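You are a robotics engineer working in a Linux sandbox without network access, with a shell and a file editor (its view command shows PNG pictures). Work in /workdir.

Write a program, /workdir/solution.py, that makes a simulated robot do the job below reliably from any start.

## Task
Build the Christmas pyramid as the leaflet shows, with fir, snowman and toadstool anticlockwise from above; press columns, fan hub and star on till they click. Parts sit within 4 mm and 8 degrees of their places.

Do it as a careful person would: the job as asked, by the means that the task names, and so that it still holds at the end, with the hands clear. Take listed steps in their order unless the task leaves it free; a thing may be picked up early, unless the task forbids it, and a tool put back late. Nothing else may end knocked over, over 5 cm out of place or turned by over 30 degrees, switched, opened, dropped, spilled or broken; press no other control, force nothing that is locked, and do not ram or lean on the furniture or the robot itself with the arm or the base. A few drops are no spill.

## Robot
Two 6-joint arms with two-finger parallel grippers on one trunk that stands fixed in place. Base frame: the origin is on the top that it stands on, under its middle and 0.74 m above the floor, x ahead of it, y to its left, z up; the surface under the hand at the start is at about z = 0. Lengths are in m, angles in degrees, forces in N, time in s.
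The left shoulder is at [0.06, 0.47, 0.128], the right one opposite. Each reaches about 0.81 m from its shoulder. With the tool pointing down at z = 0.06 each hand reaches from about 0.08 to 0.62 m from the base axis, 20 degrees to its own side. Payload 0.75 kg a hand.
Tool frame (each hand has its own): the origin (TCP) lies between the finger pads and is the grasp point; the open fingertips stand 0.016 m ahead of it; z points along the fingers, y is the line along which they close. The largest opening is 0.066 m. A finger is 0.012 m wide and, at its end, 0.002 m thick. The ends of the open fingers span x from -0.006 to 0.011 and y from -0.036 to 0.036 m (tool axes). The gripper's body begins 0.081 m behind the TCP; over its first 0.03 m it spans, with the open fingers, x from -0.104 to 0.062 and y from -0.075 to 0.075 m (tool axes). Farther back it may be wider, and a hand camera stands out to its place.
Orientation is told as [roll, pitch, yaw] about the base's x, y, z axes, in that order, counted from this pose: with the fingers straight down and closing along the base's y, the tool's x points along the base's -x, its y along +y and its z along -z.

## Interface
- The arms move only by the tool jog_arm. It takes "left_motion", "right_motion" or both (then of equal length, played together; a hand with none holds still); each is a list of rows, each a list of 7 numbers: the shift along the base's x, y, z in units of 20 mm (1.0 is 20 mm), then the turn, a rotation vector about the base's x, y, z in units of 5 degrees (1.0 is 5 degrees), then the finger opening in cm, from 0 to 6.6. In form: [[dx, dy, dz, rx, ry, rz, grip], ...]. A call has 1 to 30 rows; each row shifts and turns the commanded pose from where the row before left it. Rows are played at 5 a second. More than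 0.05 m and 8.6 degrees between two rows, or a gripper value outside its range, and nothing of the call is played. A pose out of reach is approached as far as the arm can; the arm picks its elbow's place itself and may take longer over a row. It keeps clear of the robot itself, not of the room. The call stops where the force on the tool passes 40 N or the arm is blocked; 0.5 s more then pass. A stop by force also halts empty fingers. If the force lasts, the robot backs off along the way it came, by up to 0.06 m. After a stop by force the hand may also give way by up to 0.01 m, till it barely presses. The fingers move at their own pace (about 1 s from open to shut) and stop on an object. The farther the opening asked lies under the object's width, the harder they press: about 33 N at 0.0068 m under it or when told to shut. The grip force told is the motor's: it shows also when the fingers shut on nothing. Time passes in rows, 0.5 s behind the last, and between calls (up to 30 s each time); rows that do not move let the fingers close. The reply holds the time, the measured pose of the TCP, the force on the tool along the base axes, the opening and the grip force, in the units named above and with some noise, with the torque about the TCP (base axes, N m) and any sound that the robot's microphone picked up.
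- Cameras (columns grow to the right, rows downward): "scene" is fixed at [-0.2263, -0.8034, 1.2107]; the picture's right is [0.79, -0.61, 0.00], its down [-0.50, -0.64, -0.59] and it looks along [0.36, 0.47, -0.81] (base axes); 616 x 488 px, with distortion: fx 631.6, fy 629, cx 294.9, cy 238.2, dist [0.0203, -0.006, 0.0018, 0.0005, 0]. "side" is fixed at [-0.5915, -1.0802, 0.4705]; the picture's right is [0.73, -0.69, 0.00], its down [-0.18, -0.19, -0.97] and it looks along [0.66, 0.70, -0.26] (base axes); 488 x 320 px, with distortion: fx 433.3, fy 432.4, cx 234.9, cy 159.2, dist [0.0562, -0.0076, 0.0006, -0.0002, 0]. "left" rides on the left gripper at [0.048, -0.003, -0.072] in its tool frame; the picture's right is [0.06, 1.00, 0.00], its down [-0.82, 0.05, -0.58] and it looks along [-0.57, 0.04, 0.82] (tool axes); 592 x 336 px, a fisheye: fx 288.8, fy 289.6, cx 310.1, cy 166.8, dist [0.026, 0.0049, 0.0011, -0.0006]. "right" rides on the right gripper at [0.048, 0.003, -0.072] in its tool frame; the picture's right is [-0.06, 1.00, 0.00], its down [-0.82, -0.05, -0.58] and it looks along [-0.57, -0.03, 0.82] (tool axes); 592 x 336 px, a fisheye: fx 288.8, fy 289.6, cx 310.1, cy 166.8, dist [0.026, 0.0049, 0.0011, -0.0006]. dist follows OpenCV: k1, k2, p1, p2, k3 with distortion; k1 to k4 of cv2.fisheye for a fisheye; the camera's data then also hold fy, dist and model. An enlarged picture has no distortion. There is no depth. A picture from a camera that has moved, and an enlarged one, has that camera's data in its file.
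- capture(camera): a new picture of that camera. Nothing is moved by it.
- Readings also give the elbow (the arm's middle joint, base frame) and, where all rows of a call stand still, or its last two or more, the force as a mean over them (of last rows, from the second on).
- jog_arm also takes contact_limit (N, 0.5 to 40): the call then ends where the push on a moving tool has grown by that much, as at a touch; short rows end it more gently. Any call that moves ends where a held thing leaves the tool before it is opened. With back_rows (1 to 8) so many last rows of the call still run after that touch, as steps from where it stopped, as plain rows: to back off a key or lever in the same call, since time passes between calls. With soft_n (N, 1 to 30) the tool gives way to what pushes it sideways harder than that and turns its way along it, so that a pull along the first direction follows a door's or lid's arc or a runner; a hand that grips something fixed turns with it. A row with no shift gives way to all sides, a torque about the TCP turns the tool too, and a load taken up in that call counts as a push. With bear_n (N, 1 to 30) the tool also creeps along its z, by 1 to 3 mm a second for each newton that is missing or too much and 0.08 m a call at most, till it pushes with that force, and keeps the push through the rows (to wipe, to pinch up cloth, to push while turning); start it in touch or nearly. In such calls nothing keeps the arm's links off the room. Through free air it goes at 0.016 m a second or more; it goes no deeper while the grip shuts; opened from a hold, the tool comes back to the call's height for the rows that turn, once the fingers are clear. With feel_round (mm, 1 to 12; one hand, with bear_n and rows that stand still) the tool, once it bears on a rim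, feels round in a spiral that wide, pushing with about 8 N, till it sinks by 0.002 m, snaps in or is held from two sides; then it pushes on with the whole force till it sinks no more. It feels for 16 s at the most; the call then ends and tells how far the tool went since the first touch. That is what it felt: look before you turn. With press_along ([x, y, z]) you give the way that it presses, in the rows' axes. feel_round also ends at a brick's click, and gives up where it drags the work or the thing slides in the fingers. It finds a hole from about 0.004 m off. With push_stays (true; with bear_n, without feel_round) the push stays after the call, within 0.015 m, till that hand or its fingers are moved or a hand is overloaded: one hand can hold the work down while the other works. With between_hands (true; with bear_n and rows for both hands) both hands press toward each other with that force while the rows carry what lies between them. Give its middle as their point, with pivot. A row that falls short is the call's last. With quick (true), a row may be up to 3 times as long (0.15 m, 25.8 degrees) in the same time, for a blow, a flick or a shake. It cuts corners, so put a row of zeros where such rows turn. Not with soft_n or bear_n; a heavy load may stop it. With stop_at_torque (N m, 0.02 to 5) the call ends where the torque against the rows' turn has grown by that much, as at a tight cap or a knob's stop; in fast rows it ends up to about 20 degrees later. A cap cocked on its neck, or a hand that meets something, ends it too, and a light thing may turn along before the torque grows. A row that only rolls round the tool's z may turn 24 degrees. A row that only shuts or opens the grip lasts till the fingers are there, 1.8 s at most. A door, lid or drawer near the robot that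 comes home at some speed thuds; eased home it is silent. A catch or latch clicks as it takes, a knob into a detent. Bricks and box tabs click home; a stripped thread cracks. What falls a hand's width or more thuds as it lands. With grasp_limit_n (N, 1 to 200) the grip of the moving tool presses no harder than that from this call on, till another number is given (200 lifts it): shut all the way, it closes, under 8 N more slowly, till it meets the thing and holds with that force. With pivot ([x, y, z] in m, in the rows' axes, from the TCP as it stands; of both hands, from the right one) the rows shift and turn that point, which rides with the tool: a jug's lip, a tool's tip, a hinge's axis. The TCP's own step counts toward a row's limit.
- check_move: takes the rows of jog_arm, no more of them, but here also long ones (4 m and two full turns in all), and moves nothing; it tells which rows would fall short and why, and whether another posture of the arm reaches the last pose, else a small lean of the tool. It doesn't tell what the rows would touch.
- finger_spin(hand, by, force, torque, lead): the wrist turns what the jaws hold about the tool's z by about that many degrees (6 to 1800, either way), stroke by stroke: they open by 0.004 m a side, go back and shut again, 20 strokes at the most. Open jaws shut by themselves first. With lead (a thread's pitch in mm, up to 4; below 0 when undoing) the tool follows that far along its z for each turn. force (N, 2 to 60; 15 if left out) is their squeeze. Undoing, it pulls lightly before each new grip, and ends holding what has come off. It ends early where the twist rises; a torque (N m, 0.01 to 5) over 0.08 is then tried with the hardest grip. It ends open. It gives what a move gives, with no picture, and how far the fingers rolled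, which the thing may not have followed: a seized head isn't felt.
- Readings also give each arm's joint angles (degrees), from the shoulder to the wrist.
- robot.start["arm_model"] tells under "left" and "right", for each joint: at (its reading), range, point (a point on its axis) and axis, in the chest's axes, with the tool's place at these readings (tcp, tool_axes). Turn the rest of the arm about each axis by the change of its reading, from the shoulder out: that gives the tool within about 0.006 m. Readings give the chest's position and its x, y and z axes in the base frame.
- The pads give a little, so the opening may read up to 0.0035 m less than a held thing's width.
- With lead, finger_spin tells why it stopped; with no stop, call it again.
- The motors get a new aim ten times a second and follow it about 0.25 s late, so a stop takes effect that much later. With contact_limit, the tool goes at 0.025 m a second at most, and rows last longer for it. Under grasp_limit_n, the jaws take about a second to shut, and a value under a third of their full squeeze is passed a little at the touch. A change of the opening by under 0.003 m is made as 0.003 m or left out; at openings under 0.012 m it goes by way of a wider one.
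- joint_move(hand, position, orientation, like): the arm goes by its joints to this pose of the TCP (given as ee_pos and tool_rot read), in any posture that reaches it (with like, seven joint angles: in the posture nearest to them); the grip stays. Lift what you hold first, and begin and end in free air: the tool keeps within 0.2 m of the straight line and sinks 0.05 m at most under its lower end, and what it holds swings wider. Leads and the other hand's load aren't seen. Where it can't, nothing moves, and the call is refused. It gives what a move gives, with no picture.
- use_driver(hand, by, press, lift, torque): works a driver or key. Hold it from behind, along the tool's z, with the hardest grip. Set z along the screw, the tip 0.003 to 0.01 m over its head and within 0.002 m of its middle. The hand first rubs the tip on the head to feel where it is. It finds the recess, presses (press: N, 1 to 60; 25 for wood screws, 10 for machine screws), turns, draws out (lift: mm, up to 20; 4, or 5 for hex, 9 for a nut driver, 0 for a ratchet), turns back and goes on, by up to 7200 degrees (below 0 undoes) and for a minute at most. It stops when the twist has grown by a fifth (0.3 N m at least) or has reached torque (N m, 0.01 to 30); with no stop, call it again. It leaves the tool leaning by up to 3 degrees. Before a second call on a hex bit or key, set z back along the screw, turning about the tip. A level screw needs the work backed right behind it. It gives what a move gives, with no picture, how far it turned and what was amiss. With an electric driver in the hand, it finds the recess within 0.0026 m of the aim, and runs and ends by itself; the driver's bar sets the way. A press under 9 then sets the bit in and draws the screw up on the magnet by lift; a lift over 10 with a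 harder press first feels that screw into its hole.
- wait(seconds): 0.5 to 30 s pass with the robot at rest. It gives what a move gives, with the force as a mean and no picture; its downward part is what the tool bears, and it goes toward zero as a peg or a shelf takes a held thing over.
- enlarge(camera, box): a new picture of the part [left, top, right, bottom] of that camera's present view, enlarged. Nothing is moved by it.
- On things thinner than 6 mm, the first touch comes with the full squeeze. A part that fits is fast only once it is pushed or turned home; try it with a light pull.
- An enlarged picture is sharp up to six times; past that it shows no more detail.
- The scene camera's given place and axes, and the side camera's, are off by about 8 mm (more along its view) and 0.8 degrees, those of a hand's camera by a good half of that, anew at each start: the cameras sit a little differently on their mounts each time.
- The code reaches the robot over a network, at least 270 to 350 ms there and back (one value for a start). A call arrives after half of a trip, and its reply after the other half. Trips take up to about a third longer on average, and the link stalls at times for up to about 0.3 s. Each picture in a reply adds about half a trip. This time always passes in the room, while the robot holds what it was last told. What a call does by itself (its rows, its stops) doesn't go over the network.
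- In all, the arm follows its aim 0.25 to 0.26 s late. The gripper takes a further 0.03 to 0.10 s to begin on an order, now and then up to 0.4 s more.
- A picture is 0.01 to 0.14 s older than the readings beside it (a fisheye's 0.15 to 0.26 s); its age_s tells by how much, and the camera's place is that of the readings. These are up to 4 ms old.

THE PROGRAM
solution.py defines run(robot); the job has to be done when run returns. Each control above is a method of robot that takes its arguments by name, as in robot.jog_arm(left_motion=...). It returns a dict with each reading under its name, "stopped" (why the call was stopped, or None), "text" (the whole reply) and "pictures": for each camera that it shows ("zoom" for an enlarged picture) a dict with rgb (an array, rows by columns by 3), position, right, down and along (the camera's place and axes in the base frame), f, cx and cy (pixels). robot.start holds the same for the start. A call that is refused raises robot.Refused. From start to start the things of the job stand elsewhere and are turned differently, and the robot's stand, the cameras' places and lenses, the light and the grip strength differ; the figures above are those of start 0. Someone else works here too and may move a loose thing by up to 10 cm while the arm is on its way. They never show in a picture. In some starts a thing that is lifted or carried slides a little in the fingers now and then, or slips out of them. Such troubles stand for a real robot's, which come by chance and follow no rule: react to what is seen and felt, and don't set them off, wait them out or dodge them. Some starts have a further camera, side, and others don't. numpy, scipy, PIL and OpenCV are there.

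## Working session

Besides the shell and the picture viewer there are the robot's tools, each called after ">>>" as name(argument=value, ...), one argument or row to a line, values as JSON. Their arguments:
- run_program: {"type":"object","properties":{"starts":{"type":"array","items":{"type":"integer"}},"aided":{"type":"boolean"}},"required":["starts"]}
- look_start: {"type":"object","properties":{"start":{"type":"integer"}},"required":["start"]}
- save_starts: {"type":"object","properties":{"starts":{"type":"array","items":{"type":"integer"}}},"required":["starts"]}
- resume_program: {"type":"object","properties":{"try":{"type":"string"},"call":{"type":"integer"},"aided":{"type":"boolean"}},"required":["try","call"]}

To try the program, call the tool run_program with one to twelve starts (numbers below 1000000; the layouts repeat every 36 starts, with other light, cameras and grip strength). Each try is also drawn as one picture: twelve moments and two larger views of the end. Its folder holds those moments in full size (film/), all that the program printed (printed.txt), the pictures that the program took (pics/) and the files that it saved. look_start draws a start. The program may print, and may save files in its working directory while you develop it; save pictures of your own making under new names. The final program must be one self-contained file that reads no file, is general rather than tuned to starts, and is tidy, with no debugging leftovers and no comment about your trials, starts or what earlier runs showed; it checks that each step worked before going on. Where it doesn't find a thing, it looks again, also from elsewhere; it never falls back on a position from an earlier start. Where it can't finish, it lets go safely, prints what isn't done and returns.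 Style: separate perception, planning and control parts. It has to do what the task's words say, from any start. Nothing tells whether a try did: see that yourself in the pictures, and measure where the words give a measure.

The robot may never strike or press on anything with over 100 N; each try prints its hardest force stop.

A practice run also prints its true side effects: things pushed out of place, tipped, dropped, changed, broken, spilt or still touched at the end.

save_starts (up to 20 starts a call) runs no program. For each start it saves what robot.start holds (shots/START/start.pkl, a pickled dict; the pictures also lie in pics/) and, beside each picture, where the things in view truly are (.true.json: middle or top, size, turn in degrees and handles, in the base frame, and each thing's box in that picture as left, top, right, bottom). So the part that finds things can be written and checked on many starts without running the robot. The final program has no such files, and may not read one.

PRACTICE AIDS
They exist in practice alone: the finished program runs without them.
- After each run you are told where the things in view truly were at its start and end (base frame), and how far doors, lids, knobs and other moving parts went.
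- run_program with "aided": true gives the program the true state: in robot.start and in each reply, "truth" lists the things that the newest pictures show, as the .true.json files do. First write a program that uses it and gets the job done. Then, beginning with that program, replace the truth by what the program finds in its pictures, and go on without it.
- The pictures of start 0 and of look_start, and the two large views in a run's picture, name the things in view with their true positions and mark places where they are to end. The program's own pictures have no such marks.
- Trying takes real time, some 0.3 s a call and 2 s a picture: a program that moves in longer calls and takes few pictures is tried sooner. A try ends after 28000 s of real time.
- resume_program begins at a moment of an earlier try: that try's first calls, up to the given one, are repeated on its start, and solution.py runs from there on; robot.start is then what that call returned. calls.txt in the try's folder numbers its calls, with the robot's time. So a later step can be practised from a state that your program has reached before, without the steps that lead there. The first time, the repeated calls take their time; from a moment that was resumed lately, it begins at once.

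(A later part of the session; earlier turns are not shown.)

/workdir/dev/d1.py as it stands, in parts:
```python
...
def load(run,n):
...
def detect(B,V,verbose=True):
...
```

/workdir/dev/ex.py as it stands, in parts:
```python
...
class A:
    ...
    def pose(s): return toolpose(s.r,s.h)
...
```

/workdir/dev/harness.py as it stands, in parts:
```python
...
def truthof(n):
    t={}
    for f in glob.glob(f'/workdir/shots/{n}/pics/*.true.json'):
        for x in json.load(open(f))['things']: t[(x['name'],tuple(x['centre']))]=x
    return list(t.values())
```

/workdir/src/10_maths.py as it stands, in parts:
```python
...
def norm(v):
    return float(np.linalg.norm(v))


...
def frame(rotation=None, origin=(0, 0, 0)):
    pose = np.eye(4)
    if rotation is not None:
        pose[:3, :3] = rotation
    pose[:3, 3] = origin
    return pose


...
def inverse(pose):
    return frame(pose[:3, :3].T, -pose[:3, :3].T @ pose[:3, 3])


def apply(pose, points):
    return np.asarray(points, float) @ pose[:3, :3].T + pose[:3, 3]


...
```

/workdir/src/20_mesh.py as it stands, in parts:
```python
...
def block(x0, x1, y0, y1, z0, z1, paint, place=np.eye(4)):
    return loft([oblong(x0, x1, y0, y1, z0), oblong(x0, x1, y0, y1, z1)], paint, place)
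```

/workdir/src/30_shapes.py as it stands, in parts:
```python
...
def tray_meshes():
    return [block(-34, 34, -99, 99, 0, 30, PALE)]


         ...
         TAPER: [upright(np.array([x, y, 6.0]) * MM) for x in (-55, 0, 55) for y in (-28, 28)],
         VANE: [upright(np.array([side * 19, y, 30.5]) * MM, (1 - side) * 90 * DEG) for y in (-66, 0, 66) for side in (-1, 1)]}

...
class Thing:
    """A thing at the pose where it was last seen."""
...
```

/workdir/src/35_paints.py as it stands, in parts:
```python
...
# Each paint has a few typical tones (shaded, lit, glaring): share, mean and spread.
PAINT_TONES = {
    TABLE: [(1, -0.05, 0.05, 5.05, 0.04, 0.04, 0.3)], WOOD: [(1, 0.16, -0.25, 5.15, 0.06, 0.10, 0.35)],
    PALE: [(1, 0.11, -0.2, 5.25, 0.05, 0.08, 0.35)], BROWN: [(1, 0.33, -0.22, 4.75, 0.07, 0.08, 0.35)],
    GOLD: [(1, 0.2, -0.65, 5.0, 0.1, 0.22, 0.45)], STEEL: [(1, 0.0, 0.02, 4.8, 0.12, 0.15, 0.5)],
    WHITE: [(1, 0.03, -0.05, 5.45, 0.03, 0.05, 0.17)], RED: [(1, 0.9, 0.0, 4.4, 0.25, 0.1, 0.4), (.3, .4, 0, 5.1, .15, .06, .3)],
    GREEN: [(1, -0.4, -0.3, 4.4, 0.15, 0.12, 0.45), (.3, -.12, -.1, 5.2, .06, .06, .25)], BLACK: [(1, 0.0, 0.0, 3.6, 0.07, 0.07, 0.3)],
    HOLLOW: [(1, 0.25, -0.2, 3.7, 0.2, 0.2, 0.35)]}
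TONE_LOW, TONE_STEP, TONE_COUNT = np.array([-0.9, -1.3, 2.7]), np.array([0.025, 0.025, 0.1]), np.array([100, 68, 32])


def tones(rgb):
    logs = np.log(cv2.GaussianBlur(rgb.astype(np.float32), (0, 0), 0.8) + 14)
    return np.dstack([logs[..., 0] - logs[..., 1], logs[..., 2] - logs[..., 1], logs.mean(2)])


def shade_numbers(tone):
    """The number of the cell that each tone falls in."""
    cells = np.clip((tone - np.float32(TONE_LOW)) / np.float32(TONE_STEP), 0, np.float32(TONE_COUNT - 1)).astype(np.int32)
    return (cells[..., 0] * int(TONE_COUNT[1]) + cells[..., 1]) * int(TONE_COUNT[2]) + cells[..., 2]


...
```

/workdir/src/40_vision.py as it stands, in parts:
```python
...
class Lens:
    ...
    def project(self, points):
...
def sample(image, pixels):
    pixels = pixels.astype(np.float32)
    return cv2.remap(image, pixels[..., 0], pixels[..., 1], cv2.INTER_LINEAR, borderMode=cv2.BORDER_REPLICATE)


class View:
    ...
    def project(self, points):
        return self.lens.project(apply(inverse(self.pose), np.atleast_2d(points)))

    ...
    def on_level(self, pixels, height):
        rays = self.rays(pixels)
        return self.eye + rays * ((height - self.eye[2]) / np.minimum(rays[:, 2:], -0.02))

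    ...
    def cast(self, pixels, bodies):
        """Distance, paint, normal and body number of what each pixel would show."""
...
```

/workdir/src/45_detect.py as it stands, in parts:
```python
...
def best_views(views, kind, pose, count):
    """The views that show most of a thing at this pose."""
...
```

>>> run_program(
  starts=[0,1,3,5,7,10],
)

```text
start 0: the program crashed; ended at 156 s after 68 calls; force stops 0; side effects: none; picture: runs/019_start0/film.png
truly, at the start (base frame, m): round pyramid base middle [0.318, -0.042, 0.023], turned -90.0 degrees; spindle turntable middle [0.136, -0.144, 0.068], turned -100.0 degrees; little fir middle [0.082, -0.054, 0.028], turned 179.0 degrees; little snowman middle [0.164, -0.294, 0.026], turned -10.0 degrees; little toadstool middle [0.2, -0.526, 0.021], turned 90.0 degrees; thin taper middle [0.377, -0.455, 0.04], turned -94.0 degrees; thin taper middle [0.432, -0.459, 0.04], turned -94.0 degrees; thin taper middle [0.487, -0.462, 0.04], turned -94.0 degrees; three-armed yoke middle [0.374, -0.258, 0.006], turned -94.0 degrees; fan vane middle [0.237, 0.387, 0.008], turned -71.0 degrees; fan vane middle [0.427, 0.34, 0.03], turned 0.0 degrees; fan vane middle [0.123, 0.239, 0.008], turned 178.0 degrees; fan vane middle [0.429, 0.236, 0.008], turned 69.0 degrees; fan vane middle [0.267, 0.268, 0.008], turned 153.0 degrees; fan vane middle [0.464, 0.425, 0.008], turned 10.0 degrees; turned column middle [0.38, -0.399, 0.078], turned -94.0 degrees
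truly, at the end (base frame, m): round pyramid base middle [0.318, -0.042, 0.023], turned -90.0 degrees; spindle turntable middle [0.136, -0.144, 0.068], turned -100.0 degrees; little fir middle [0.082, -0.054, 0.028], turned 179.0 degrees; little snowman middle [0.164, -0.294, 0.026], turned -10.0 degrees; little toadstool middle [0.2, -0.526, 0.021], turned 90.0 degrees; thin taper middle [0.377, -0.455, 0.04], turned -94.0 degrees; thin taper middle [0.432, -0.459, 0.04], turned -94.0 degrees; thin taper middle [0.487, -0.462, 0.04], turned -94.0 degrees; three-armed yoke middle [0.374, -0.258, 0.006], turned -94.0 degrees; fan vane middle [0.237, 0.387, 0.008], turned -71.0 degrees; fan vane middle [0.427, 0.34, 0.03], turned 0.0 degrees; fan vane middle [0.123, 0.239, 0.008], turned 178.0 degrees; fan vane middle [0.429, 0.236, 0.008], turned 69.0 degrees; fan vane middle [0.267, 0.268, 0.008], turned 153.0 degrees; fan vane middle [0.464, 0.425, 0.008], turned 10.0 degrees; turned column middle [0.38, -0.399, 0.078], turned -94.0 degrees
Traceback (most recent call last):
  File "solution.py", line 6, in run
    try: main(rb,D)
         ~~~~^^^^^^
  File "solution.py", line 15, in main
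    B.things=detect(B,V,False); D['things']=[(t.kind.name,t.pose,t.quality) for t in B.things]; print(len(B.things),rb.last['time_s']); del V
                                                                                                                    ~~~~~~~^^^^^^^^^^
KeyError: 'time_s'

start 1: the program crashed; ended at 170 s after 69 calls; force stops 0; side effects: none; picture: runs/019_start1/film.png
truly, at the start (base frame, m): round pyramid base middle [0.294, 0.073, 0.023], turned -96.0 degrees; spindle turntable middle [0.239, -0.14, 0.068], turned 139.0 degrees; little fir middle [0.199, -0.469, 0.028], turned -121.0 degrees; little snowman middle [0.11, -0.195, 0.026], turned 14.0 degrees; little toadstool middle [0.413, -0.432, 0.021], turned 133.0 degrees; thin taper middle [0.36, -0.343, 0.04], turned -90.0 degrees; thin taper middle [0.415, -0.343, 0.04], turned -90.0 degrees; thin taper middle [0.47, -0.343, 0.04], turned -90.0 degrees; three-armed yoke middle [0.439, -0.16, 0.006], turned -92.0 degrees; fan vane middle [0.32, 0.504, 0.008], turned -97.0 degrees; fan vane middle [0.524, 0.356, 0.008], turned -3.0 degrees; fan vane middle [0.219, 0.431, 0.008], turned -86.0 degrees; fan vane middle [0.461, 0.198, 0.008], turned -118.0 degrees; fan vane middle [0.318, 0.365, 0.008], turned 124.0 degrees; fan vane middle [0.484, 0.519, 0.008], turned -133.0 degrees; turned column middle [0.36, -0.287, 0.078], turned -90.0 degrees
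truly, at the end (base frame, m): round pyramid base middle [0.294, 0.073, 0.023], turned -96.0 degrees; spindle turntable middle [0.239, -0.14, 0.068], turned 139.0 degrees; little fir middle [0.199, -0.469, 0.028], turned -121.0 degrees; little snowman middle [0.11, -0.195, 0.026], turned 14.0 degrees; little toadstool middle [0.413, -0.432, 0.021], turned 133.0 degrees; thin taper middle [0.36, -0.343, 0.04], turned -90.0 degrees; thin taper middle [0.415, -0.343, 0.04], turned -90.0 degrees; thin taper middle [0.47, -0.343, 0.04], turned -90.0 degrees; three-armed yoke middle [0.439, -0.16, 0.006], turned -92.0 degrees; fan vane middle [0.32, 0.504, 0.008], turned -97.0 degrees; fan vane middle [0.524, 0.356, 0.008], turned -3.0 degrees; fan vane middle [0.219, 0.431, 0.008], turned -86.0 degrees; fan vane middle [0.461, 0.198, 0.008], turned -118.0 degrees; fan vane middle [0.318, 0.365, 0.008], turned 124.0 degrees; fan vane middle [0.484, 0.519, 0.008], turned -133.0 degrees; turned column middle [0.36, -0.287, 0.078], turned -90.0 degrees
Traceback (most recent call last):
  File "solution.py", line 6, in run
    try: main(rb,D)
         ~~~~^^^^^^
  File "solution.py", line 15, in main
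    B.things=detect(B,V,False); D['things']=[(t.kind.name,t.pose,t.quality) for t in B.things]; print(len(B.things),rb.last['time_s']); del V
                                                                                                                    ~~~~~~~^^^^^^^^^^
KeyError: 'time_s'

start 3: the program crashed; ended at 159 s after 69 calls; force stops 0; side effects: none; picture: runs/019_start3/film.png
truly, at the start (base frame, m): round pyramid base middle [0.346, 0.015, 0.023], turned -89.0 degrees; spindle turntable middle [0.118, -0.126, 0.068], turned -20.0 degrees; little fir middle [0.33, -0.229, 0.028], turned -27.0 degrees; little snowman middle [0.267, -0.147, 0.026], turned -151.0 degrees; little toadstool middle [0.307, -0.365, 0.021], turned 85.0 degrees; thin taper middle [0.383, -0.448, 0.04], turned -75.0 degrees; thin taper middle [0.436, -0.434, 0.04], turned -75.0 degrees; thin taper middle [0.49, -0.42, 0.04], turned -75.0 degrees; three-armed yoke middle [0.448, -0.198, 0.006], turned -86.0 degrees; fan vane middle [0.353, 0.39, 0.03], turned 180.0 degrees; fan vane middle [0.515, 0.356, 0.008], turned 17.0 degrees; fan vane middle [0.449, 0.492, 0.008], turned 11.0 degrees; fan vane middle [0.319, 0.277, 0.008], turned 63.0 degrees; fan vane middle [0.452, 0.224, 0.025], turned 29.0 degrees; fan vane middle [0.254, 0.408, 0.008], turned 52.0 degrees; turned column middle [0.369, -0.394, 0.078], turned -75.0 degrees
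truly, at the end (base frame, m): round pyramid base middle [0.346, 0.015, 0.023], turned -89.0 degrees; spindle turntable middle [0.118, -0.126, 0.068], turned -20.0 degrees; little fir middle [0.33, -0.229, 0.028], turned -27.0 degrees; little snowman middle [0.267, -0.147, 0.026], turned -151.0 degrees; little toadstool middle [0.307, -0.365, 0.021], turned 85.0 degrees; thin taper middle [0.383, -0.448, 0.04], turned -75.0 degrees; thin taper middle [0.436, -0.434, 0.04], turned -75.0 degrees; thin taper middle [0.49, -0.42, 0.04], turned -75.0 degrees; three-armed yoke middle [0.448, -0.198, 0.006], turned -86.0 degrees; fan vane middle [0.353, 0.39, 0.03], turned 180.0 degrees; fan vane middle [0.515, 0.356, 0.008], turned 17.0 degrees; fan vane middle [0.449, 0.492, 0.008], turned 11.0 degrees; fan vane middle [0.319, 0.277, 0.008], turned 63.0 degrees; fan vane middle [0.452, 0.224, 0.025], turned 29.0 degrees; fan vane middle [0.254, 0.408, 0.008], turned 52.0 degrees; turned column middle [0.369, -0.394, 0.078], turned -75.0 degrees
Traceback (most recent call last):
  File "solution.py", line 6, in run
    try: main(rb,D)
         ~~~~^^^^^^
  File "solution.py", line 15, in main
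    B.things=detect(B,V,False); D['things']=[(t.kind.name,t.pose,t.quality) for t in B.things]; print(len(B.things),rb.last['time_s']); del V
                                                                                                                    ~~~~~~~^^^^^^^^^^
KeyError: 'time_s'

start 5: the program crashed; ended at 162 s after 69 calls; force stops 0; side effects: none; picture: runs/019_start5/film.png
truly, at the start (base frame, m): round pyramid base middle [0.378, 0.04, 0.023], turned 176.0 degrees; spindle turntable middle [0.269, -0.217, 0.068], turned 56.0 degrees; little fir middle [0.137, -0.024, 0.028], turned -69.0 degrees; little snowman middle [0.112, -0.317, 0.026], turned -95.0 degrees; little toadstool middle [0.242, -0.392, 0.021], turned 21.0 degrees; thin taper middle [0.479, -0.431, 0.04], turned -60.0 degrees; thin taper middle [0.527, -0.404, 0.04], turned -60.0 degrees; thin taper middle [0.574, -0.376, 0.04], turned -60.0 degrees; three-armed yoke middle [0.426, -0.165, 0.006], turned -86.0 degrees; fan vane middle [0.488, 0.359, 0.008], turned 75.0 degrees; fan vane middle [0.221, 0.423, 0.008], turned 137.0 degrees; fan vane middle [0.373, 0.44, 0.008], turned -133.0 degrees; fan vane middle [0.513, 0.462, 0.008], turned -124.0 degrees; fan vane middle [0.317, 0.234, 0.008], turned 174.0 degrees; fan vane middle [0.467, 0.235, 0.015], turned 108.0 degrees; turned column middle [0.451, -0.383, 0.078], turned -60.0 degrees
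truly, at the end (base frame, m): round pyramid base middle [0.378, 0.04, 0.023], turned 176.0 degrees; spindle turntable middle [0.269, -0.217, 0.068], turned 56.0 degrees; little fir middle [0.137, -0.024, 0.028], turned -69.0 degrees; little snowman middle [0.112, -0.317, 0.026], turned -95.0 degrees; little toadstool middle [0.242, -0.392, 0.021], turned 21.0 degrees; thin taper middle [0.479, -0.431, 0.04], turned -60.0 degrees; thin taper middle [0.527, -0.404, 0.04], turned -60.0 degrees; thin taper middle [0.574, -0.376, 0.04], turned -60.0 degrees; three-armed yoke middle [0.426, -0.165, 0.006], turned -86.0 degrees; fan vane middle [0.488, 0.359, 0.008], turned 75.0 degrees; fan vane middle [0.221, 0.423, 0.008], turned 137.0 degrees; fan vane middle [0.373, 0.44, 0.008], turned -133.0 degrees; fan vane middle [0.513, 0.462, 0.008], turned -124.0 degrees; fan vane middle [0.317, 0.234, 0.008], turned 174.0 degrees; fan vane middle [0.467, 0.235, 0.015], turned 108.0 degrees; turned column middle [0.451, -0.383, 0.078], turned -60.0 degrees
Traceback (most recent call last):
  File "solution.py", line 6, in run
    try: main(rb,D)
         ~~~~^^^^^^
  File "solution.py", line 15, in main
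    B.things=detect(B,V,False); D['things']=[(t.kind.name,t.pose,t.quality) for t in B.things]; print(len(B.things),rb.last['time_s']); del V
                                                                                                                    ~~~~~~~^^^^^^^^^^
KeyError: 'time_s'

start 7: the program crashed; ended at 173 s after 71 calls; force stops 0; side effects: none; picture: runs/019_start7/film.png
truly, at the start (base frame, m): round pyramid base middle [0.34, 0.006, 0.023], turned -92.0 degrees; spindle turntable middle [0.089, -0.261, 0.068], turned -77.0 degrees; little fir middle [0.497, -0.063, 0.028], turned 87.0 degrees; little snowman middle [0.164, -0.026, 0.026], turned -103.0 degrees; little toadstool middle [0.211, -0.371, 0.021], turned -6.0 degrees; thin taper middle [0.385, -0.395, 0.04], turned -90.0 degrees; thin taper middle [0.44, -0.395, 0.04], turned -90.0 degrees; thin taper middle [0.495, -0.395, 0.04], turned -90.0 degrees; three-armed yoke middle [0.392, -0.223, 0.006], turned 177.0 degrees; fan vane middle [0.474, 0.45, 0.008], turned 157.0 degrees; fan vane middle [0.362, 0.488, 0.008], turned 66.0 degrees; fan vane middle [0.348, 0.191, 0.008], turned -89.0 degrees; fan vane middle [0.536, 0.333, 0.008], turned -19.0 degrees; fan vane middle [0.225, 0.401, 0.008], turned 134.0 degrees; fan vane middle [0.477, 0.25, 0.03], turned 0.0 degrees; turned column middle [0.385, -0.339, 0.078], turned -90.0 degrees
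truly, at the end (base frame, m): round pyramid base middle [0.34, 0.006, 0.023], turned -92.0 degrees; spindle turntable middle [0.089, -0.261, 0.068], turned -77.0 degrees; little fir middle [0.497, -0.063, 0.028], turned 87.0 degrees; little snowman middle [0.164, -0.026, 0.026], turned -103.0 degrees; little toadstool middle [0.211, -0.371, 0.021], turned -6.0 degrees; thin taper middle [0.385, -0.395, 0.04], turned -90.0 degrees; thin taper middle [0.44, -0.395, 0.04], turned -90.0 degrees; thin taper middle [0.495, -0.395, 0.04], turned -90.0 degrees; three-armed yoke middle [0.392, -0.223, 0.006], turned 177.0 degrees; fan vane middle [0.474, 0.45, 0.008], turned 157.0 degrees; fan vane middle [0.362, 0.488, 0.008], turned 66.0 degrees; fan vane middle [0.348, 0.191, 0.008], turned -89.0 degrees; fan vane middle [0.536, 0.333, 0.008], turned -19.0 degrees; fan vane middle [0.225, 0.401, 0.008], turned 134.0 degrees; fan vane middle [0.477, 0.25, 0.03], turned 0.0 degrees; turned column middle [0.385, -0.339, 0.078], turned -90.0 degrees
Traceback (most recent call last):
  File "solution.py", line 6, in run
    try: main(rb,D)
         ~~~~^^^^^^
  File "solution.py", line 15, in main
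    B.things=detect(B,V,False); D['things']=[(t.kind.name,t.pose,t.quality) for t in B.things]; print(len(B.things),rb.last['time_s']); del V
                                                                                                                    ~~~~~~~^^^^^^^^^^
KeyError: 'time_s'

start 10: the program crashed; ended at 165 s after 70 calls; force stops 0; side effects: none; picture: runs/019_start10/film.png
truly, at the start (base frame, m): round pyramid base middle [0.335, 0.023, 0.023], turned -89.0 degrees; spindle turntable middle [0.254, -0.243, 0.068], turned 179.0 degrees; little fir middle [0.124, -0.17, 0.028], turned -120.0 degrees; little snowman middle [0.603, -0.356, 0.026], turned 72.0 degrees; little toadstool middle [0.329, -0.151, 0.021], turned -78.0 degrees; thin taper middle [0.358, -0.398, 0.04], turned -100.0 degrees; thin taper middle [0.412, -0.408, 0.04], turned -100.0 degrees; thin taper middle [0.467, -0.417, 0.04], turned -100.0 degrees; three-armed yoke middle [0.432, -0.196, 0.006], turned -92.0 degrees; fan vane middle [0.324, 0.375, 0.008], turned -45.0 degrees; fan vane middle [0.439, 0.472, 0.008], turned 0.0 degrees; fan vane middle [0.191, 0.374, 0.008], turned 127.0 degrees; fan vane middle [0.522, 0.366, 0.008], turned 170.0 degrees; fan vane middle [0.362, 0.205, 0.008], turned -95.0 degrees; fan vane middle [0.152, 0.083, 0.008], turned 179.0 degrees; turned column middle [0.368, -0.343, 0.078], turned -100.0 degrees
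truly, at the end (base frame, m): round pyramid base middle [0.335, 0.023, 0.023], turned -89.0 degrees; spindle turntable middle [0.254, -0.243, 0.068], turned 179.0 degrees; little fir middle [0.124, -0.17, 0.028], turned -120.0 degrees; little snowman middle [0.603, -0.356, 0.026], turned 72.0 degrees; little toadstool middle [0.329, -0.151, 0.021], turned -78.0 degrees; thin taper middle [0.358, -0.398, 0.04], turned -100.0 degrees; thin taper middle [0.412, -0.408, 0.04], turned -100.0 degrees; thin taper middle [0.467, -0.417, 0.04], turned -100.0 degrees; three-armed yoke middle [0.432, -0.196, 0.006], turned -92.0 degrees; fan vane middle [0.324, 0.375, 0.008], turned -45.0 degrees; fan vane middle [0.439, 0.472, 0.008], turned 0.0 degrees; fan vane middle [0.191, 0.374, 0.008], turned 127.0 degrees; fan vane middle [0.522, 0.366, 0.008], turned 170.0 degrees; fan vane middle [0.362, 0.205, 0.008], turned -95.0 degrees; fan vane middle [0.152, 0.083, 0.008], turned 179.0 degrees; turned column middle [0.368, -0.343, 0.078], turned -100.0 degrees
Traceback (most recent call last):
  File "solution.py", line 6, in run
    try: main(rb,D)
         ~~~~^^^^^^
  File "solution.py", line 15, in main
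    B.things=detect(B,V,False); D['things']=[(t.kind.name,t.pose,t.quality) for t in B.things]; print(len(B.things),rb.last['time_s']); del V
                                                                                                                    ~~~~~~~^^^^^^^^^^
KeyError: 'time_s'
```

```bash
cd /workdir/dev; cat > p1.py <<'E'
from d1 import *
K={k.name:k for k in [BASE,LEAFLET,RACK,TRAY,TURNTABLE,YOKE,HUB,COLUMN,TAPER,VANE,STAR,TOADSTOOL,FIR,SNOWMAN]}
def plane(v,pose,xr,yr,ppm):
    a,b=np.meshgrid(np.arange(*xr,1/ppm),np.arange(yr[1],yr[0],-1/ppm)); X=apply(pose,np.c_[a.ravel(),b.ravel(),0*a.ravel()]*MM)
    im=sample(np.ascontiguousarray(v.rgb[...,::-1]),v.project(X).reshape(a.shape+(2,)))
    for k in range(-400,400,10):
        p=int((k-xr[0])*ppm); q=int((yr[1]-k)*ppm); cv2.line(im,(p,0),(p,8),(0,255,255)); cv2.line(im,(0,q),(8,q),(0,255,255))
        if k%20==0: cv2.putText(im,str(k),(p-8,22),0,0.35,(0,255,255)); cv2.putText(im,str(k),(10,q+4),0,0.35,(0,255,255))
    return im
E
timeout 500 python - <<'E'
from p1 import *
S={p:[] for p in range(11)}; ims=[]; R18=pickle.load(open('det018.pkl','rb')); names={}
for run,ns in(('019',(0,1,3,5,7,10)),('018',(2,4))):
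  for n in ns:
    B,V,C,left=load(run,n); L=pickle.load(open(f'/workdir/runs/{run}_start{n}/log.pkl','rb'))['things'] if run=='019' else R18[n]
    th=[Thing(K[a],p,q) for a,p,q in L if run=='019' or a!='leaflet']; print(n,round(left*1e3,1),' '.join(f'{t.kind.name[:4]}{t.quality:.2f}' for t in th))
    for t in th:
        if t.kind in(TRAY,) and len(ims)<6 and run=='019': ims.append(plane(best_views(V,TRAY,t.pose,1)[0],t.pose@frame(None,[0,0,.03]),(-50,50),(-115,115),2.5))
    for v in V+C[::3]:
        px=np.mgrid[0:592:3,0:592:3].reshape(2,-1).T[:,::-1].astype(float); d,p,nn,o=v.cast(px,[t.body for t in th]+v.riders)
        lab=np.where(o>=len(th),BLACK,p).astype(np.uint8).reshape(198,198); good=np.array([t.quality>.6 and t.kind is not LEAFLET for t in th]+[True,True,True])[o].reshape(198,198)
        X=v.on_level(px,0); ok=((o>=0)|((X[:,0]>.2)&(X[:,0]<.5)&(np.abs(X[:,1])<.55))).reshape(198,198)&good
        pure=cv2.erode(lab,np.ones((3,3)))==cv2.dilate(lab,np.ones((3,3))); T=v.tone[::3,::3]/1000.
        for k in S:
            m=(lab==k)&ok&(pure if k not in(STEEL,) else True)
            for ob in np.unique(o[m.ravel()]):
                mm=m&(o.reshape(198,198)==ob); x=T[mm]; 
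                if k==BLACK and ob>=len(th): x=x[::200]
                S[k].append(x[np.random.permutation(len(x))[:60]])
S={k:np.vstack(v) for k,v in S.items() if v}; pickle.dump(S,open('tones.pkl','wb')); print({k:len(v) for k,v in S.items()})
cols=[(255,150,50),(50,200,255),(200,255,255),(30,80,160),(0,255,255),(200,200,200),(255,255,255),(0,0,255),(0,255,0),(128,128,128),(255,0,255)]
P=[np.zeros((575,600,3),np.uint8) for _ in range(2)]
for k,x in S.items():
    for t in x[np.random.permutation(len(x))[:900]]:
        cv2.circle(P[0],(int((t[0]+.8)*260),int((.4-t[1])*350)),1,cols[k],-1); cv2.circle(P[1],(int((t[0]-t[1]+.6)*280),int((5.8-t[2])*190)),1,cols[k],-1)
cv2.imwrite('/tmp/a.png',np.vstack([np.hstack(ims),np.hstack(P+[np.zeros((575,300,3),np.uint8)])]))
E
```

```text
0 0.5 base1.00 leaf0.47 rack0.74 tray0.55 turn0.86 yoke0.89 hub0.67 colu0.69 colu0.64 tape0.91 tape0.87 tape0.77 vane0.86 vane0.92 vane0.90 vane0.90 vane0.86 vane0.75 star0.69 toad0.76 fir0.92 snow0.50
1 0.2 base1.00 leaf0.55 rack0.52 tray0.53 turn0.72 yoke0.75 hub0.62 colu0.51 tape0.89 tape0.88 tape0.86 vane0.86 vane0.85 vane0.80 vane0.75 vane0.71 vane0.57 star0.64 toad0.64 fir0.83
3 0.1 base1.00 leaf0.75 rack0.73 tray0.68 turn0.89 yoke0.97 hub0.71 colu0.78 colu0.72 colu0.71 tape0.97 tape0.97 tape0.94 vane0.86 vane0.94 vane0.93 vane0.91 vane0.89 vane0.52 star0.61 toad0.75 fir0.94
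5 0.5 base1.00 leaf0.67 rack0.76 turn0.82 yoke0.94 hub0.75 colu0.76 colu0.74 colu0.73 tape0.93 tape0.89 tape0.60 vane0.97 vane0.93 vane0.90 vane0.88 vane0.83 star0.71 toad0.71 fir0.90
7 0.0 base1.00 leaf0.74 rack0.67 tray0.68 turn0.86 yoke0.91 hub0.72 colu0.70 colu0.67 colu0.64 tape0.93 tape0.90 tape0.86 vane0.86 vane0.95 vane0.90 vane0.90 vane0.84 vane0.83 star0.82 toad0.66 fir0.91 snow0.60
10 0.1 base1.00 leaf0.65 rack0.72 tray0.64 turn0.83 yoke0.94 hub0.63 colu0.72 colu0.69 colu0.67 tape0.97 tape0.95 tape0.90 vane0.89 vane0.87 vane0.83 vane0.79 vane0.74 vane0.73 star0.63 toad0.68 fir0.94 snow0.69
2 0.9 base1.00 rack0.84 tray0.70 turn0.73 yoke0.96 hub0.59 colu0.74 tape0.88 tape0.84 tape0.72 vane0.85 vane0.96 vane0.95 vane0.93 vane0.93 vane0.92 star0.73 toad0.74 fir0.92
4 0.4 base1.00 rack0.80 tray0.58 turn0.89 yoke0.92 hub0.68 colu0.70 tape0.88 tape0.84 tape0.79 vane0.86 vane0.93 vane0.88 vane0.86 vane0.80 vane0.78 star0.60 toad0.77 fir0.91
{0: 9600, 1: 22296, 2: 5501, 3: 8773, 4: 8842, 5: 2472, 6: 5834, 7: 5651, 8: 7659, 9: 5696, 10: 3338}Traceback (most recent call last):
  File "<stdin>", line 26, in <module>
    return _nx.concatenate(arrs, 0, dtype=dtype, casting=casting)
           ~~~~~~~~~~~~~~~^^^^^^^^^^^^^^^^^^^^^^^^^^^^^^^^^^^^^^^
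ValueError: all the input array dimensions except for the concatenation axis must match exactly, but along dimension 1, the array at index 0 has size 1250 and the array at index 1 has size 1500
```

View /tmp/a.png

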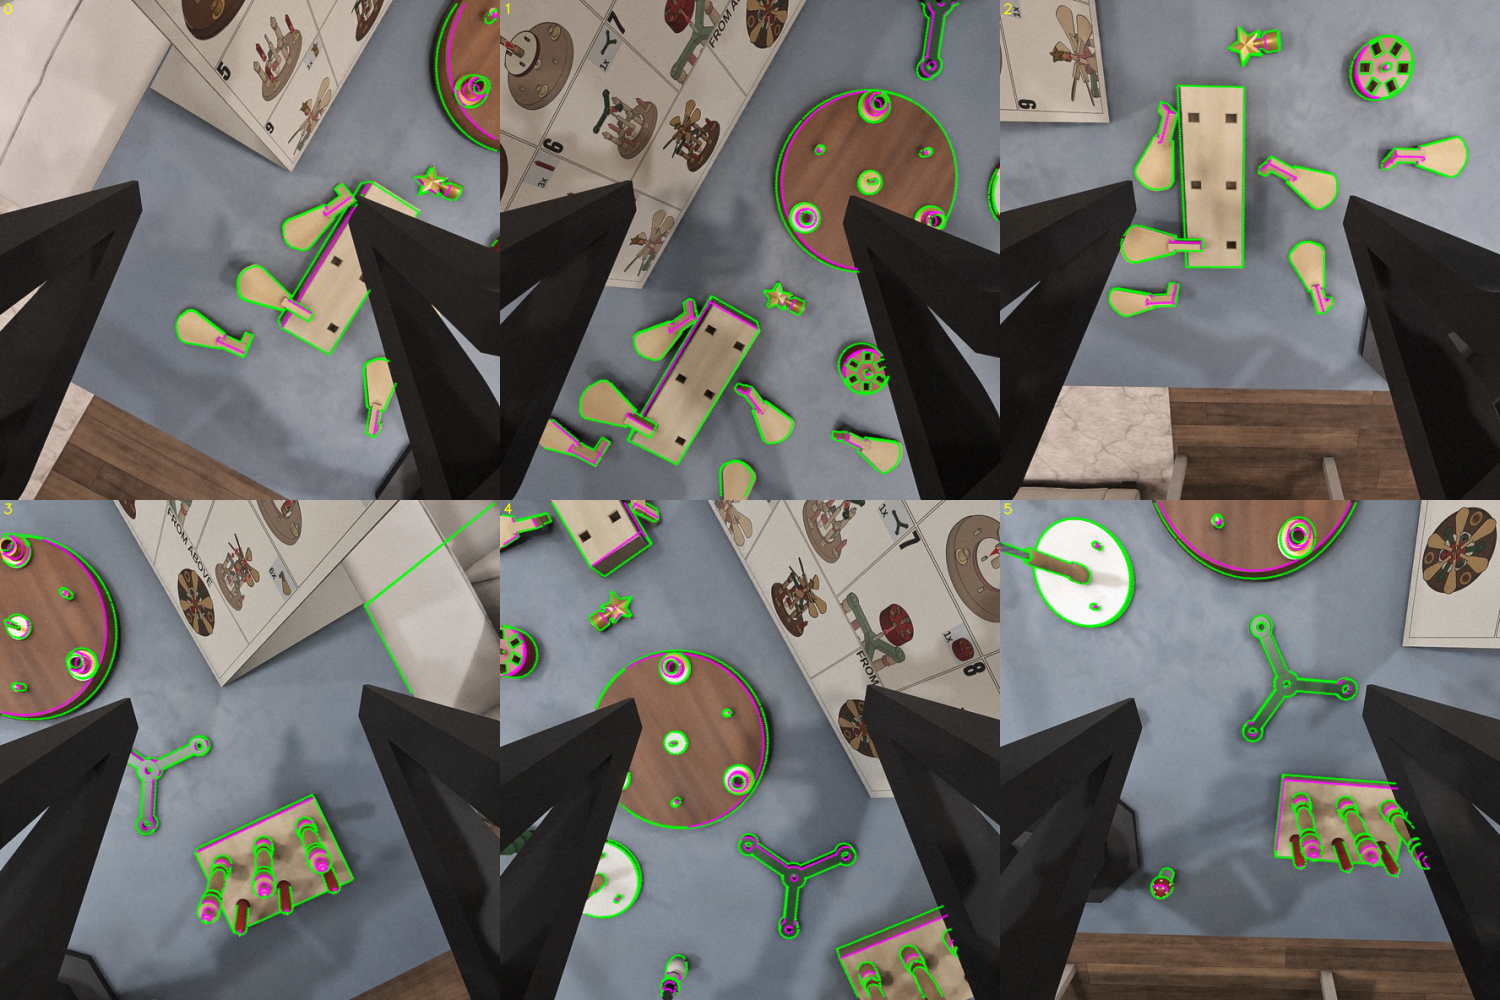

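```bash
cd /workdir/dev; cat > gmm.py <<'E'
from harness import *
def tmix(x,K,floor=(.018,.022,.1),nu=6):
    best=None
    for seed in range(3):
        r=np.random.default_rng(seed); mu=x[r.choice(len(x),K)]; sg=np.tile(x.std(0),(K,1)); w=np.ones(K)/K
        for _ in range(60):
            d=(((x[:,None]-mu)/sg)**2).sum(2); p=w/sg.prod(1)/(1+d/nu)**((nu+3)/2); ll=np.log(p.sum(1)).mean(); g=p/p.sum(1,keepdims=True); u=g*(nu+3)/(nu+d)
            mu=u.T@x/u.sum(0)[:,None]; sg=np.sqrt((u[...,None]*(x[:,None]-mu)**2).sum(0)/g.sum(0)[:,None]+np.square(floor)*.5); w=g.mean(0)
        if best is None or ll>best[0]: best=(ll,w,mu,sg)
    _,w,mu,sg=best; o=np.argsort(mu[:,2]); return [(round(float(w[i]),2),*[round(float(v),2) for v in mu[i]],*[round(float(v),3 if v<.1 else 2) for v in sg[i]]) for i in o]
NAMES='TABLE WOOD PALE BROWN GOLD STEEL WHITE RED GREEN BLACK HOLLOW'.split()
E
timeout 300 python - <<'E'
from p1 import *; from gmm import *
S=pickle.load(open('tones.pkl','rb'))
for k,x in S.items(): print(NAMES[k],tmix(x[np.random.permutation(len(x))[:5000]],3))
ims=[]
for n in (0,3,7,10):
    B,V,C,left=load('019',n); th=[Thing(K[a],p,q) for a,p,q in pickle.load(open(f'/workdir/runs/019_start{n}/log.pkl','rb'))['things']]
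    ims+=[plane(best_views(V,TRAY,t.pose,1)[0],t.pose@frame(None,[0,0,.03]),(-50,50),(-115,115),2.5) for t in th if t.kind is TRAY]
    r=[t for t in th if t.kind is RACK][0]; print([apply(inverse(r.pose),t.pose[:3,3])*1e3 for t in th if t.kind in(COLUMN,TAPER)])
cv2.imwrite('/tmp/a.png',np.hstack(ims))
E
```

```text
TABLE [(0.01, 0.03, -0.02, 4.05, 0.038, 0.044, 0.21), (0.98, -0.05, 0.05, 5.09, 0.016, 0.018, 0.15), (0.01, 0.09, -0.17, 5.25, 0.028, 0.043, 0.23)]
WOOD [(0.2, 0.22, -0.31, 4.69, 0.039, 0.036, 0.23), (0.34, 0.14, -0.26, 5.24, 0.022, 0.028, 0.14), (0.46, 0.09, -0.2, 5.36, 0.026, 0.034, 0.1)]
PALE [(0.13, 0.13, -0.19, 4.5, 0.047, 0.054, 0.2), (0.34, 0.12, -0.2, 5.09, 0.021, 0.025, 0.18), (0.53, 0.09, -0.16, 5.31, 0.02, 0.026, 0.11)]
BROWN [(0.13, 0.34, -0.27, 4.51, 0.023, 0.031, 0.21), (0.61, 0.32, -0.25, 4.77, 0.023, 0.029, 0.12), (0.27, 0.28, -0.21, 4.85, 0.023, 0.028, 0.11)]
GOLD [(0.25, 0.4, -0.74, 4.38, 0.063, 0.088, 0.22), (0.52, 0.21, -0.6, 4.96, 0.045, 0.057, 0.21), (0.22, 0.05, -0.3, 5.36, 0.051, 0.16, 0.15)]
STEEL [(0.44, 0.24, -0.52, 4.66, 0.047, 0.13, 0.27), (0.29, -0.03, 0.04, 4.89, 0.027, 0.026, 0.21), (0.27, 0.07, -0.09, 5.05, 0.043, 0.063, 0.22)]
WHITE [(0.09, 0.05, -0.06, 5.01, 0.04, 0.031, 0.24), (0.31, -0.01, 0.0, 5.49, 0.02, 0.025, 0.099), (0.6, 0.02, -0.03, 5.5, 0.019, 0.023, 0.11)]
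RED [(0.21, 0.66, 0.03, 4.11, 0.093, 0.024, 0.13), (0.54, 0.9, -0.07, 4.39, 0.11, 0.034, 0.23), (0.25, 0.44, -0.03, 5.05, 0.17, 0.025, 0.23)]
GREEN [(0.55, -0.3, -0.28, 4.36, 0.042, 0.044, 0.31), (0.29, -0.4, -0.37, 4.42, 0.041, 0.036, 0.16), (0.16, -0.13, -0.14, 4.82, 0.068, 0.071, 0.43)]
BLACK [(0.31, 0.06, -0.05, 3.69, 0.026, 0.03, 0.19), (0.65, 0.04, -0.03, 3.9, 0.025, 0.03, 0.22), (0.04, -0.01, 0.01, 5.03, 0.041, 0.043, 0.23)]
HOLLOW [(0.54, 0.49, -0.52, 3.91, 0.033, 0.059, 0.13), (0.19, 0.34, -0.31, 3.99, 0.07, 0.062, 0.22), (0.26, 0.23, -0.16, 4.17, 0.034, 0.038, 0.24)]
[array([54.552, 27.739, 18.69 ]), array([ 0.523, 27.667, 17.162]), array([-53.861, -26.161,   5.356]), array([ 56.207, -27.379,   5.465]), array([  1.424, -26.619,   5.251])]
[array([54.795, 27.662, 16.555]), array([-54.089,  27.511,  16.836]), array([ 0.424, 27.7  , 16.611]), array([  0.881, -27.789,   5.514]), array([-53.756, -27.677,   5.554]), array([ 55.345, -28.119,   5.658])]
[array([-54.437, -27.942,  17.389]), array([ -0.367, -27.883,  17.433]), array([ 54.06 , -28.359,  17.28 ]), array([-0.458, 27.892,  5.732]), array([-55.318,  27.687,   5.658]), array([54.269, 28.061,  5.761])]
[array([-54.576, -27.813,  16.896]), array([ 54.809, -28.295,  15.415]), array([ -0.45 , -27.78 ,  17.289]), array([53.757, 28.165,  5.856]), array([-0.444, 28.392,  5.844]), array([-56.098,  27.553,   5.536])]
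```

View /tmp/a.png

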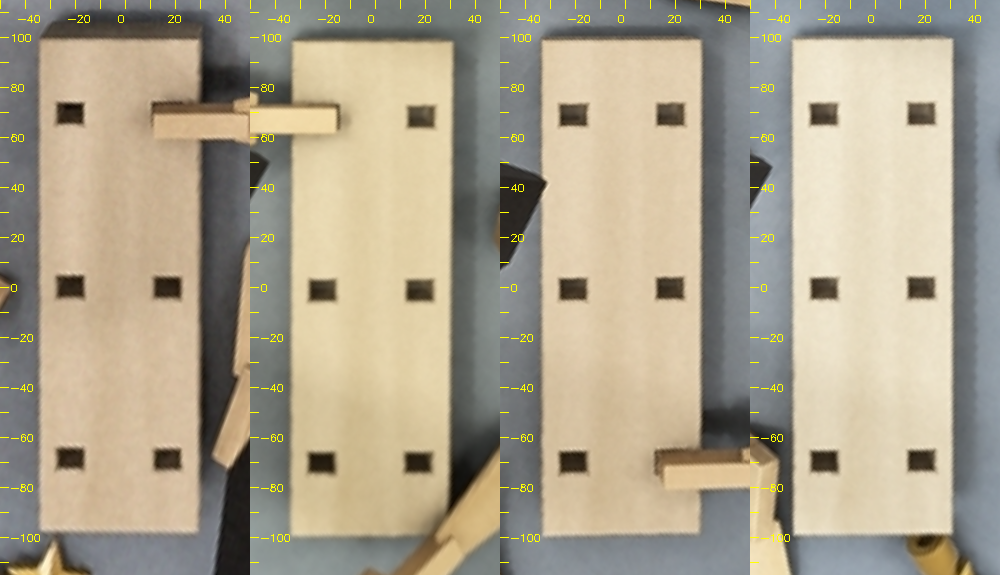

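```bash
cd /workdir; python - <<'E'
s=open('src/35_paints.py').read()
a=s.index('PAINT_TONES = {'); b=s.index('TONE_LOW')
s=s[:a]+'''PAINT_TONES = {
    TABLE: [(0.2, -0.05, 0.05, 4.7, 0.03, 0.03, 0.25), (0.72, -0.05, 0.05, 5.1, 0.022, 0.024, 0.18),
            (0.08, -0.025, 0.02, 5.37, 0.02, 0.02, 0.1)],
    WOOD: [(0.1, 0.3, -0.39, 4.3, 0.06, 0.06, 0.25), (0.25, 0.22, -0.31, 4.75, 0.045, 0.045, 0.23),
           (0.35, 0.14, -0.26, 5.2, 0.03, 0.035, 0.16), (0.3, 0.09, -0.2, 5.37, 0.035, 0.045, 0.11)],
    PALE: [(0.2, 0.15, -0.21, 4.5, 0.05, 0.055, 0.25), (0.35, 0.12, -0.2, 5.05, 0.03, 0.03, 0.2),
           (0.45, 0.08, -0.16, 5.33, 0.03, 0.035, 0.12)],
    BROWN: [(0.25, 0.34, -0.27, 4.35, 0.04, 0.04, 0.25), (0.55, 0.32, -0.25, 4.77, 0.03, 0.035, 0.15),
            (0.2, 0.26, -0.19, 4.9, 0.04, 0.04, 0.13)],
    GOLD: [(0.25, 0.38, -0.72, 4.35, 0.08, 0.11, 0.25), (0.5, 0.21, -0.6, 4.96, 0.055, 0.08, 0.21),
           (0.25, 0.05, -0.28, 5.38, 0.05, 0.16, 0.14)],
    STEEL: [(0.6, 0.0, 0.0, 4.7, 0.04, 0.04, 0.35), (0.4, 0.05, -0.08, 5.1, 0.06, 0.08, 0.25)],
    WHITE: [(0.3, 0.05, -0.06, 5.0, 0.035, 0.035, 0.28), (0.7, 0.01, -0.025, 5.5, 0.028, 0.03, 0.11)],
    RED: [(0.25, 0.66, 0.01, 4.1, 0.14, 0.05, 0.25), (0.5, 0.9, -0.06, 4.45, 0.14, 0.05, 0.25),
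          (0.25, 0.42, -0.03, 5.05, 0.17, 0.035, 0.23)],
    GREEN: [(0.75, -0.33, -0.3, 4.3, 0.07, 0.07, 0.33), (0.25, -0.13, -0.14, 4.85, 0.06, 0.06, 0.4)],
    BLACK: [(1.0, 0.04, -0.03, 3.8, 0.035, 0.04, 0.28)],
    HOLLOW: [(0.4, 0.47, -0.5, 3.85, 0.07, 0.09, 0.2), (0.4, 0.27, -0.2, 3.95, 0.08, 0.09, 0.27),
             (0.2, 0.45, -0.03, 3.7, 0.15, 0.06, 0.25)]}
'''+s[b:]
open('src/35_paints.py','w').write(s)
s=open('src/30_shapes.py').read()
s=s.replace("    return [block(-34, 34, -99, 99, 0, 30, PALE)]","""    return [block(-32, 32, -99.5, 99.5, 0, 30, PALE)] + [
        block(x - 5.7, x + 5.7, y - 4.6, y + 4.6, 29.8, 30.02, HOLLOW) for x in (-19.5, 19.5) for y in (-69.7, 0, 69.7)]""")
s=s.replace("[side * 19, y, 30.5]) * MM, (1 - side) * 90 * DEG) for y in (-66, 0, 66)","[side * 19.5, y, 30.5]) * MM, (1 - side) * 90 * DEG)\n                for y in (-69.7, 0, 69.7)")
open('src/30_shapes.py','w').write(s)
E
cd dev; cat > d2.py <<'E'
from p1 import *
def check(th,n):
    out=[]
    for t in truthof(n):
        k=[x for x in th if x.kind.name in t['name'].split()[-1]]; c=np.array(t['centre'])
        d=min([norm(x.middle-c) for x in k],default=9)
        if d>.012: out.append((t['name'].split()[-1],t['centre'],t['tilt'],round(d*1e3)))
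    return out
E
timeout 550 python - <<'E'
from d2 import *
for run,n in [('019',n) for n in(0,1,3,5,7,10)]+[('018',2),('018',4)]:
    B,V,C,left=load(run,n); th=detect(B,V); print('  MISS',n,check(th,n))
    pickle.dump([(t.kind.name,t.pose,t.quality) for t in th],open(f'det_{n}.pkl','wb'))
E
```

```text
leaflet [ 0.49  -0.012] 0.48 rack [0.71] 3.7s; tray [0.61] 3.9s; turntable [0.85] 0.9s; yoke [0.88] 0.7s; hub [0.7] 1.6s; column [0.7, 0.69, 0.61] 0.3s; taper [0.91, 0.84, 0.75] 0.1s; vane [0.83, 0.9, 0.87, 0.87, 0.83, 0.73] 3.8s; star [0.7] 2.3s; toadstool [0.72] 0.6s; fir [0.84] 0.5s; snowman [0.57] 0.7s
  MISS 0 [('yoke', [0.374, -0.258, 0.006], 0, 30)]
leaflet [0.535 0.051] 0.7 rack [0.56] 3.9s; tray [0.75] 0.4s; turntable [0.7] 3.6s; yoke [0.74] 0.4s; hub [0.66] 1.3s; column [0.53, 0.53, 0.51] 0.3s; taper [0.89, 0.88, 0.85] 0.1s; vane [0.9, 0.87, 0.85, 0.79, 0.69, 0.6] 10.3s; star [0.61] 0.9s; toadstool [0.57] 0.3s; fir [0.84] 0.1s; snowman [] 0.5s
  MISS 1 [('snowman', [0.11, -0.195, 0.026], 0, 9000)]
leaflet [0.537 0.005] 0.43 rack [0.69] 4.1s; tray [0.73] 0.5s; turntable [0.83] 0.4s; yoke [0.97] 0.4s; hub [0.75] 0.3s; column [0.78, 0.75, 0.7] 0.3s; taper [0.97, 0.95, 0.92] 0.1s; vane [0.85, 0.88, 0.88, 0.86, 0.84] 8.0s; star [0.56] 1.3s; toadstool [0.75] 0.2s; fir [0.94] 0.2s; snowman [] 0.7s
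  MISS 3 [('snowman', [0.267, -0.147, 0.026], 0, 9000), ('vane', [0.452, 0.224, 0.025], 32, 144)]
leaflet [0.532 0.046] 0.73 rack [0.64] 4.5s; tray [0.82] 0.6s; turntable [0.79] 0.5s; yoke [0.92] 0.5s; hub [0.78] 0.5s; column [0.77, 0.76, 0.71] 0.4s; taper [0.9, 0.85, 0.6] 0.1s; vane [0.96, 0.92, 0.91, 0.86, 0.82, 0.58] 9.4s; star [0.68] 1.2s; toadstool [0.73] 0.1s; fir [0.8] 0.1s; snowman [] 0.5s
  MISS 5 [('snowman', [0.112, -0.317, 0.026], 0, 9000)]
leaflet [0.538 0.   ] 0.74 rack [0.6] 3.9s; tray [0.79] 0.7s; turntable [0.83] 0.5s; yoke [0.88] 0.6s; hub [0.74] 0.2s; column [0.72, 0.69, 0.65] 0.3s; taper [0.91, 0.88, 0.86] 0.1s; vane [0.84, 0.91, 0.9, 0.9, 0.85, 0.84] 3.4s; star [0.77] 0.6s; toadstool [0.7] 0.3s; fir [0.85] 0.2s; snowman [0.64] 0.4s
  MISS 7 [('yoke', [0.392, -0.223, 0.006], 0, 30)]
leaflet [0.532 0.005] 0.67 rack [0.69] 4.4s; tray [0.81] 0.6s; turntable [0.8] 0.5s; yoke [0.89] 0.4s; hub [0.66] 1.8s; column [0.74, 0.73, 0.71] 0.4s; taper [0.98, 0.95, 0.91] 0.2s; vane [0.89, 0.89, 0.89, 0.83, 0.74, 0.72] 4.1s; star [0.58] 1.2s; toadstool [0.69] 0.2s; fir [0.91] 0.1s; snowman [0.76] 0.2s
  MISS 10 []
leaflet [0.515 0.094] 0.48 rack [0.76] 0.8s; tray [0.78] 0.5s; turntable [0.73] 0.5s; yoke [0.94] 0.5s; hub [0.6] 1.3s; column [0.77, 0.55, 0.5] 0.3s; taper [0.83, 0.82, 0.72] 0.2s; vane [0.83, 0.93, 0.92, 0.92, 0.91, 0.88] 4.6s; star [0.75] 0.8s; toadstool [0.72] 0.4s; fir [0.92] 0.1s; snowman [0.73] 0.2s
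  MISS 2 []
leaflet [0.526 0.003] 0.42 rack [0.76] 1.1s; tray [0.74] 0.4s; turntable [0.84] 0.5s; yoke [0.86] 0.3s; hub [0.7] 1.4s; column [0.74] 1.7s; taper [0.91, 0.83, 0.73] 0.2s; vane [0.91, 0.93, 0.88, 0.85, 0.84, 0.83] 4.2s; star [0.68] 1.4s; toadstool [0.71] 0.2s; fir [0.88] 0.1s; snowman [0.63] 0.4s
  MISS 4 []
```

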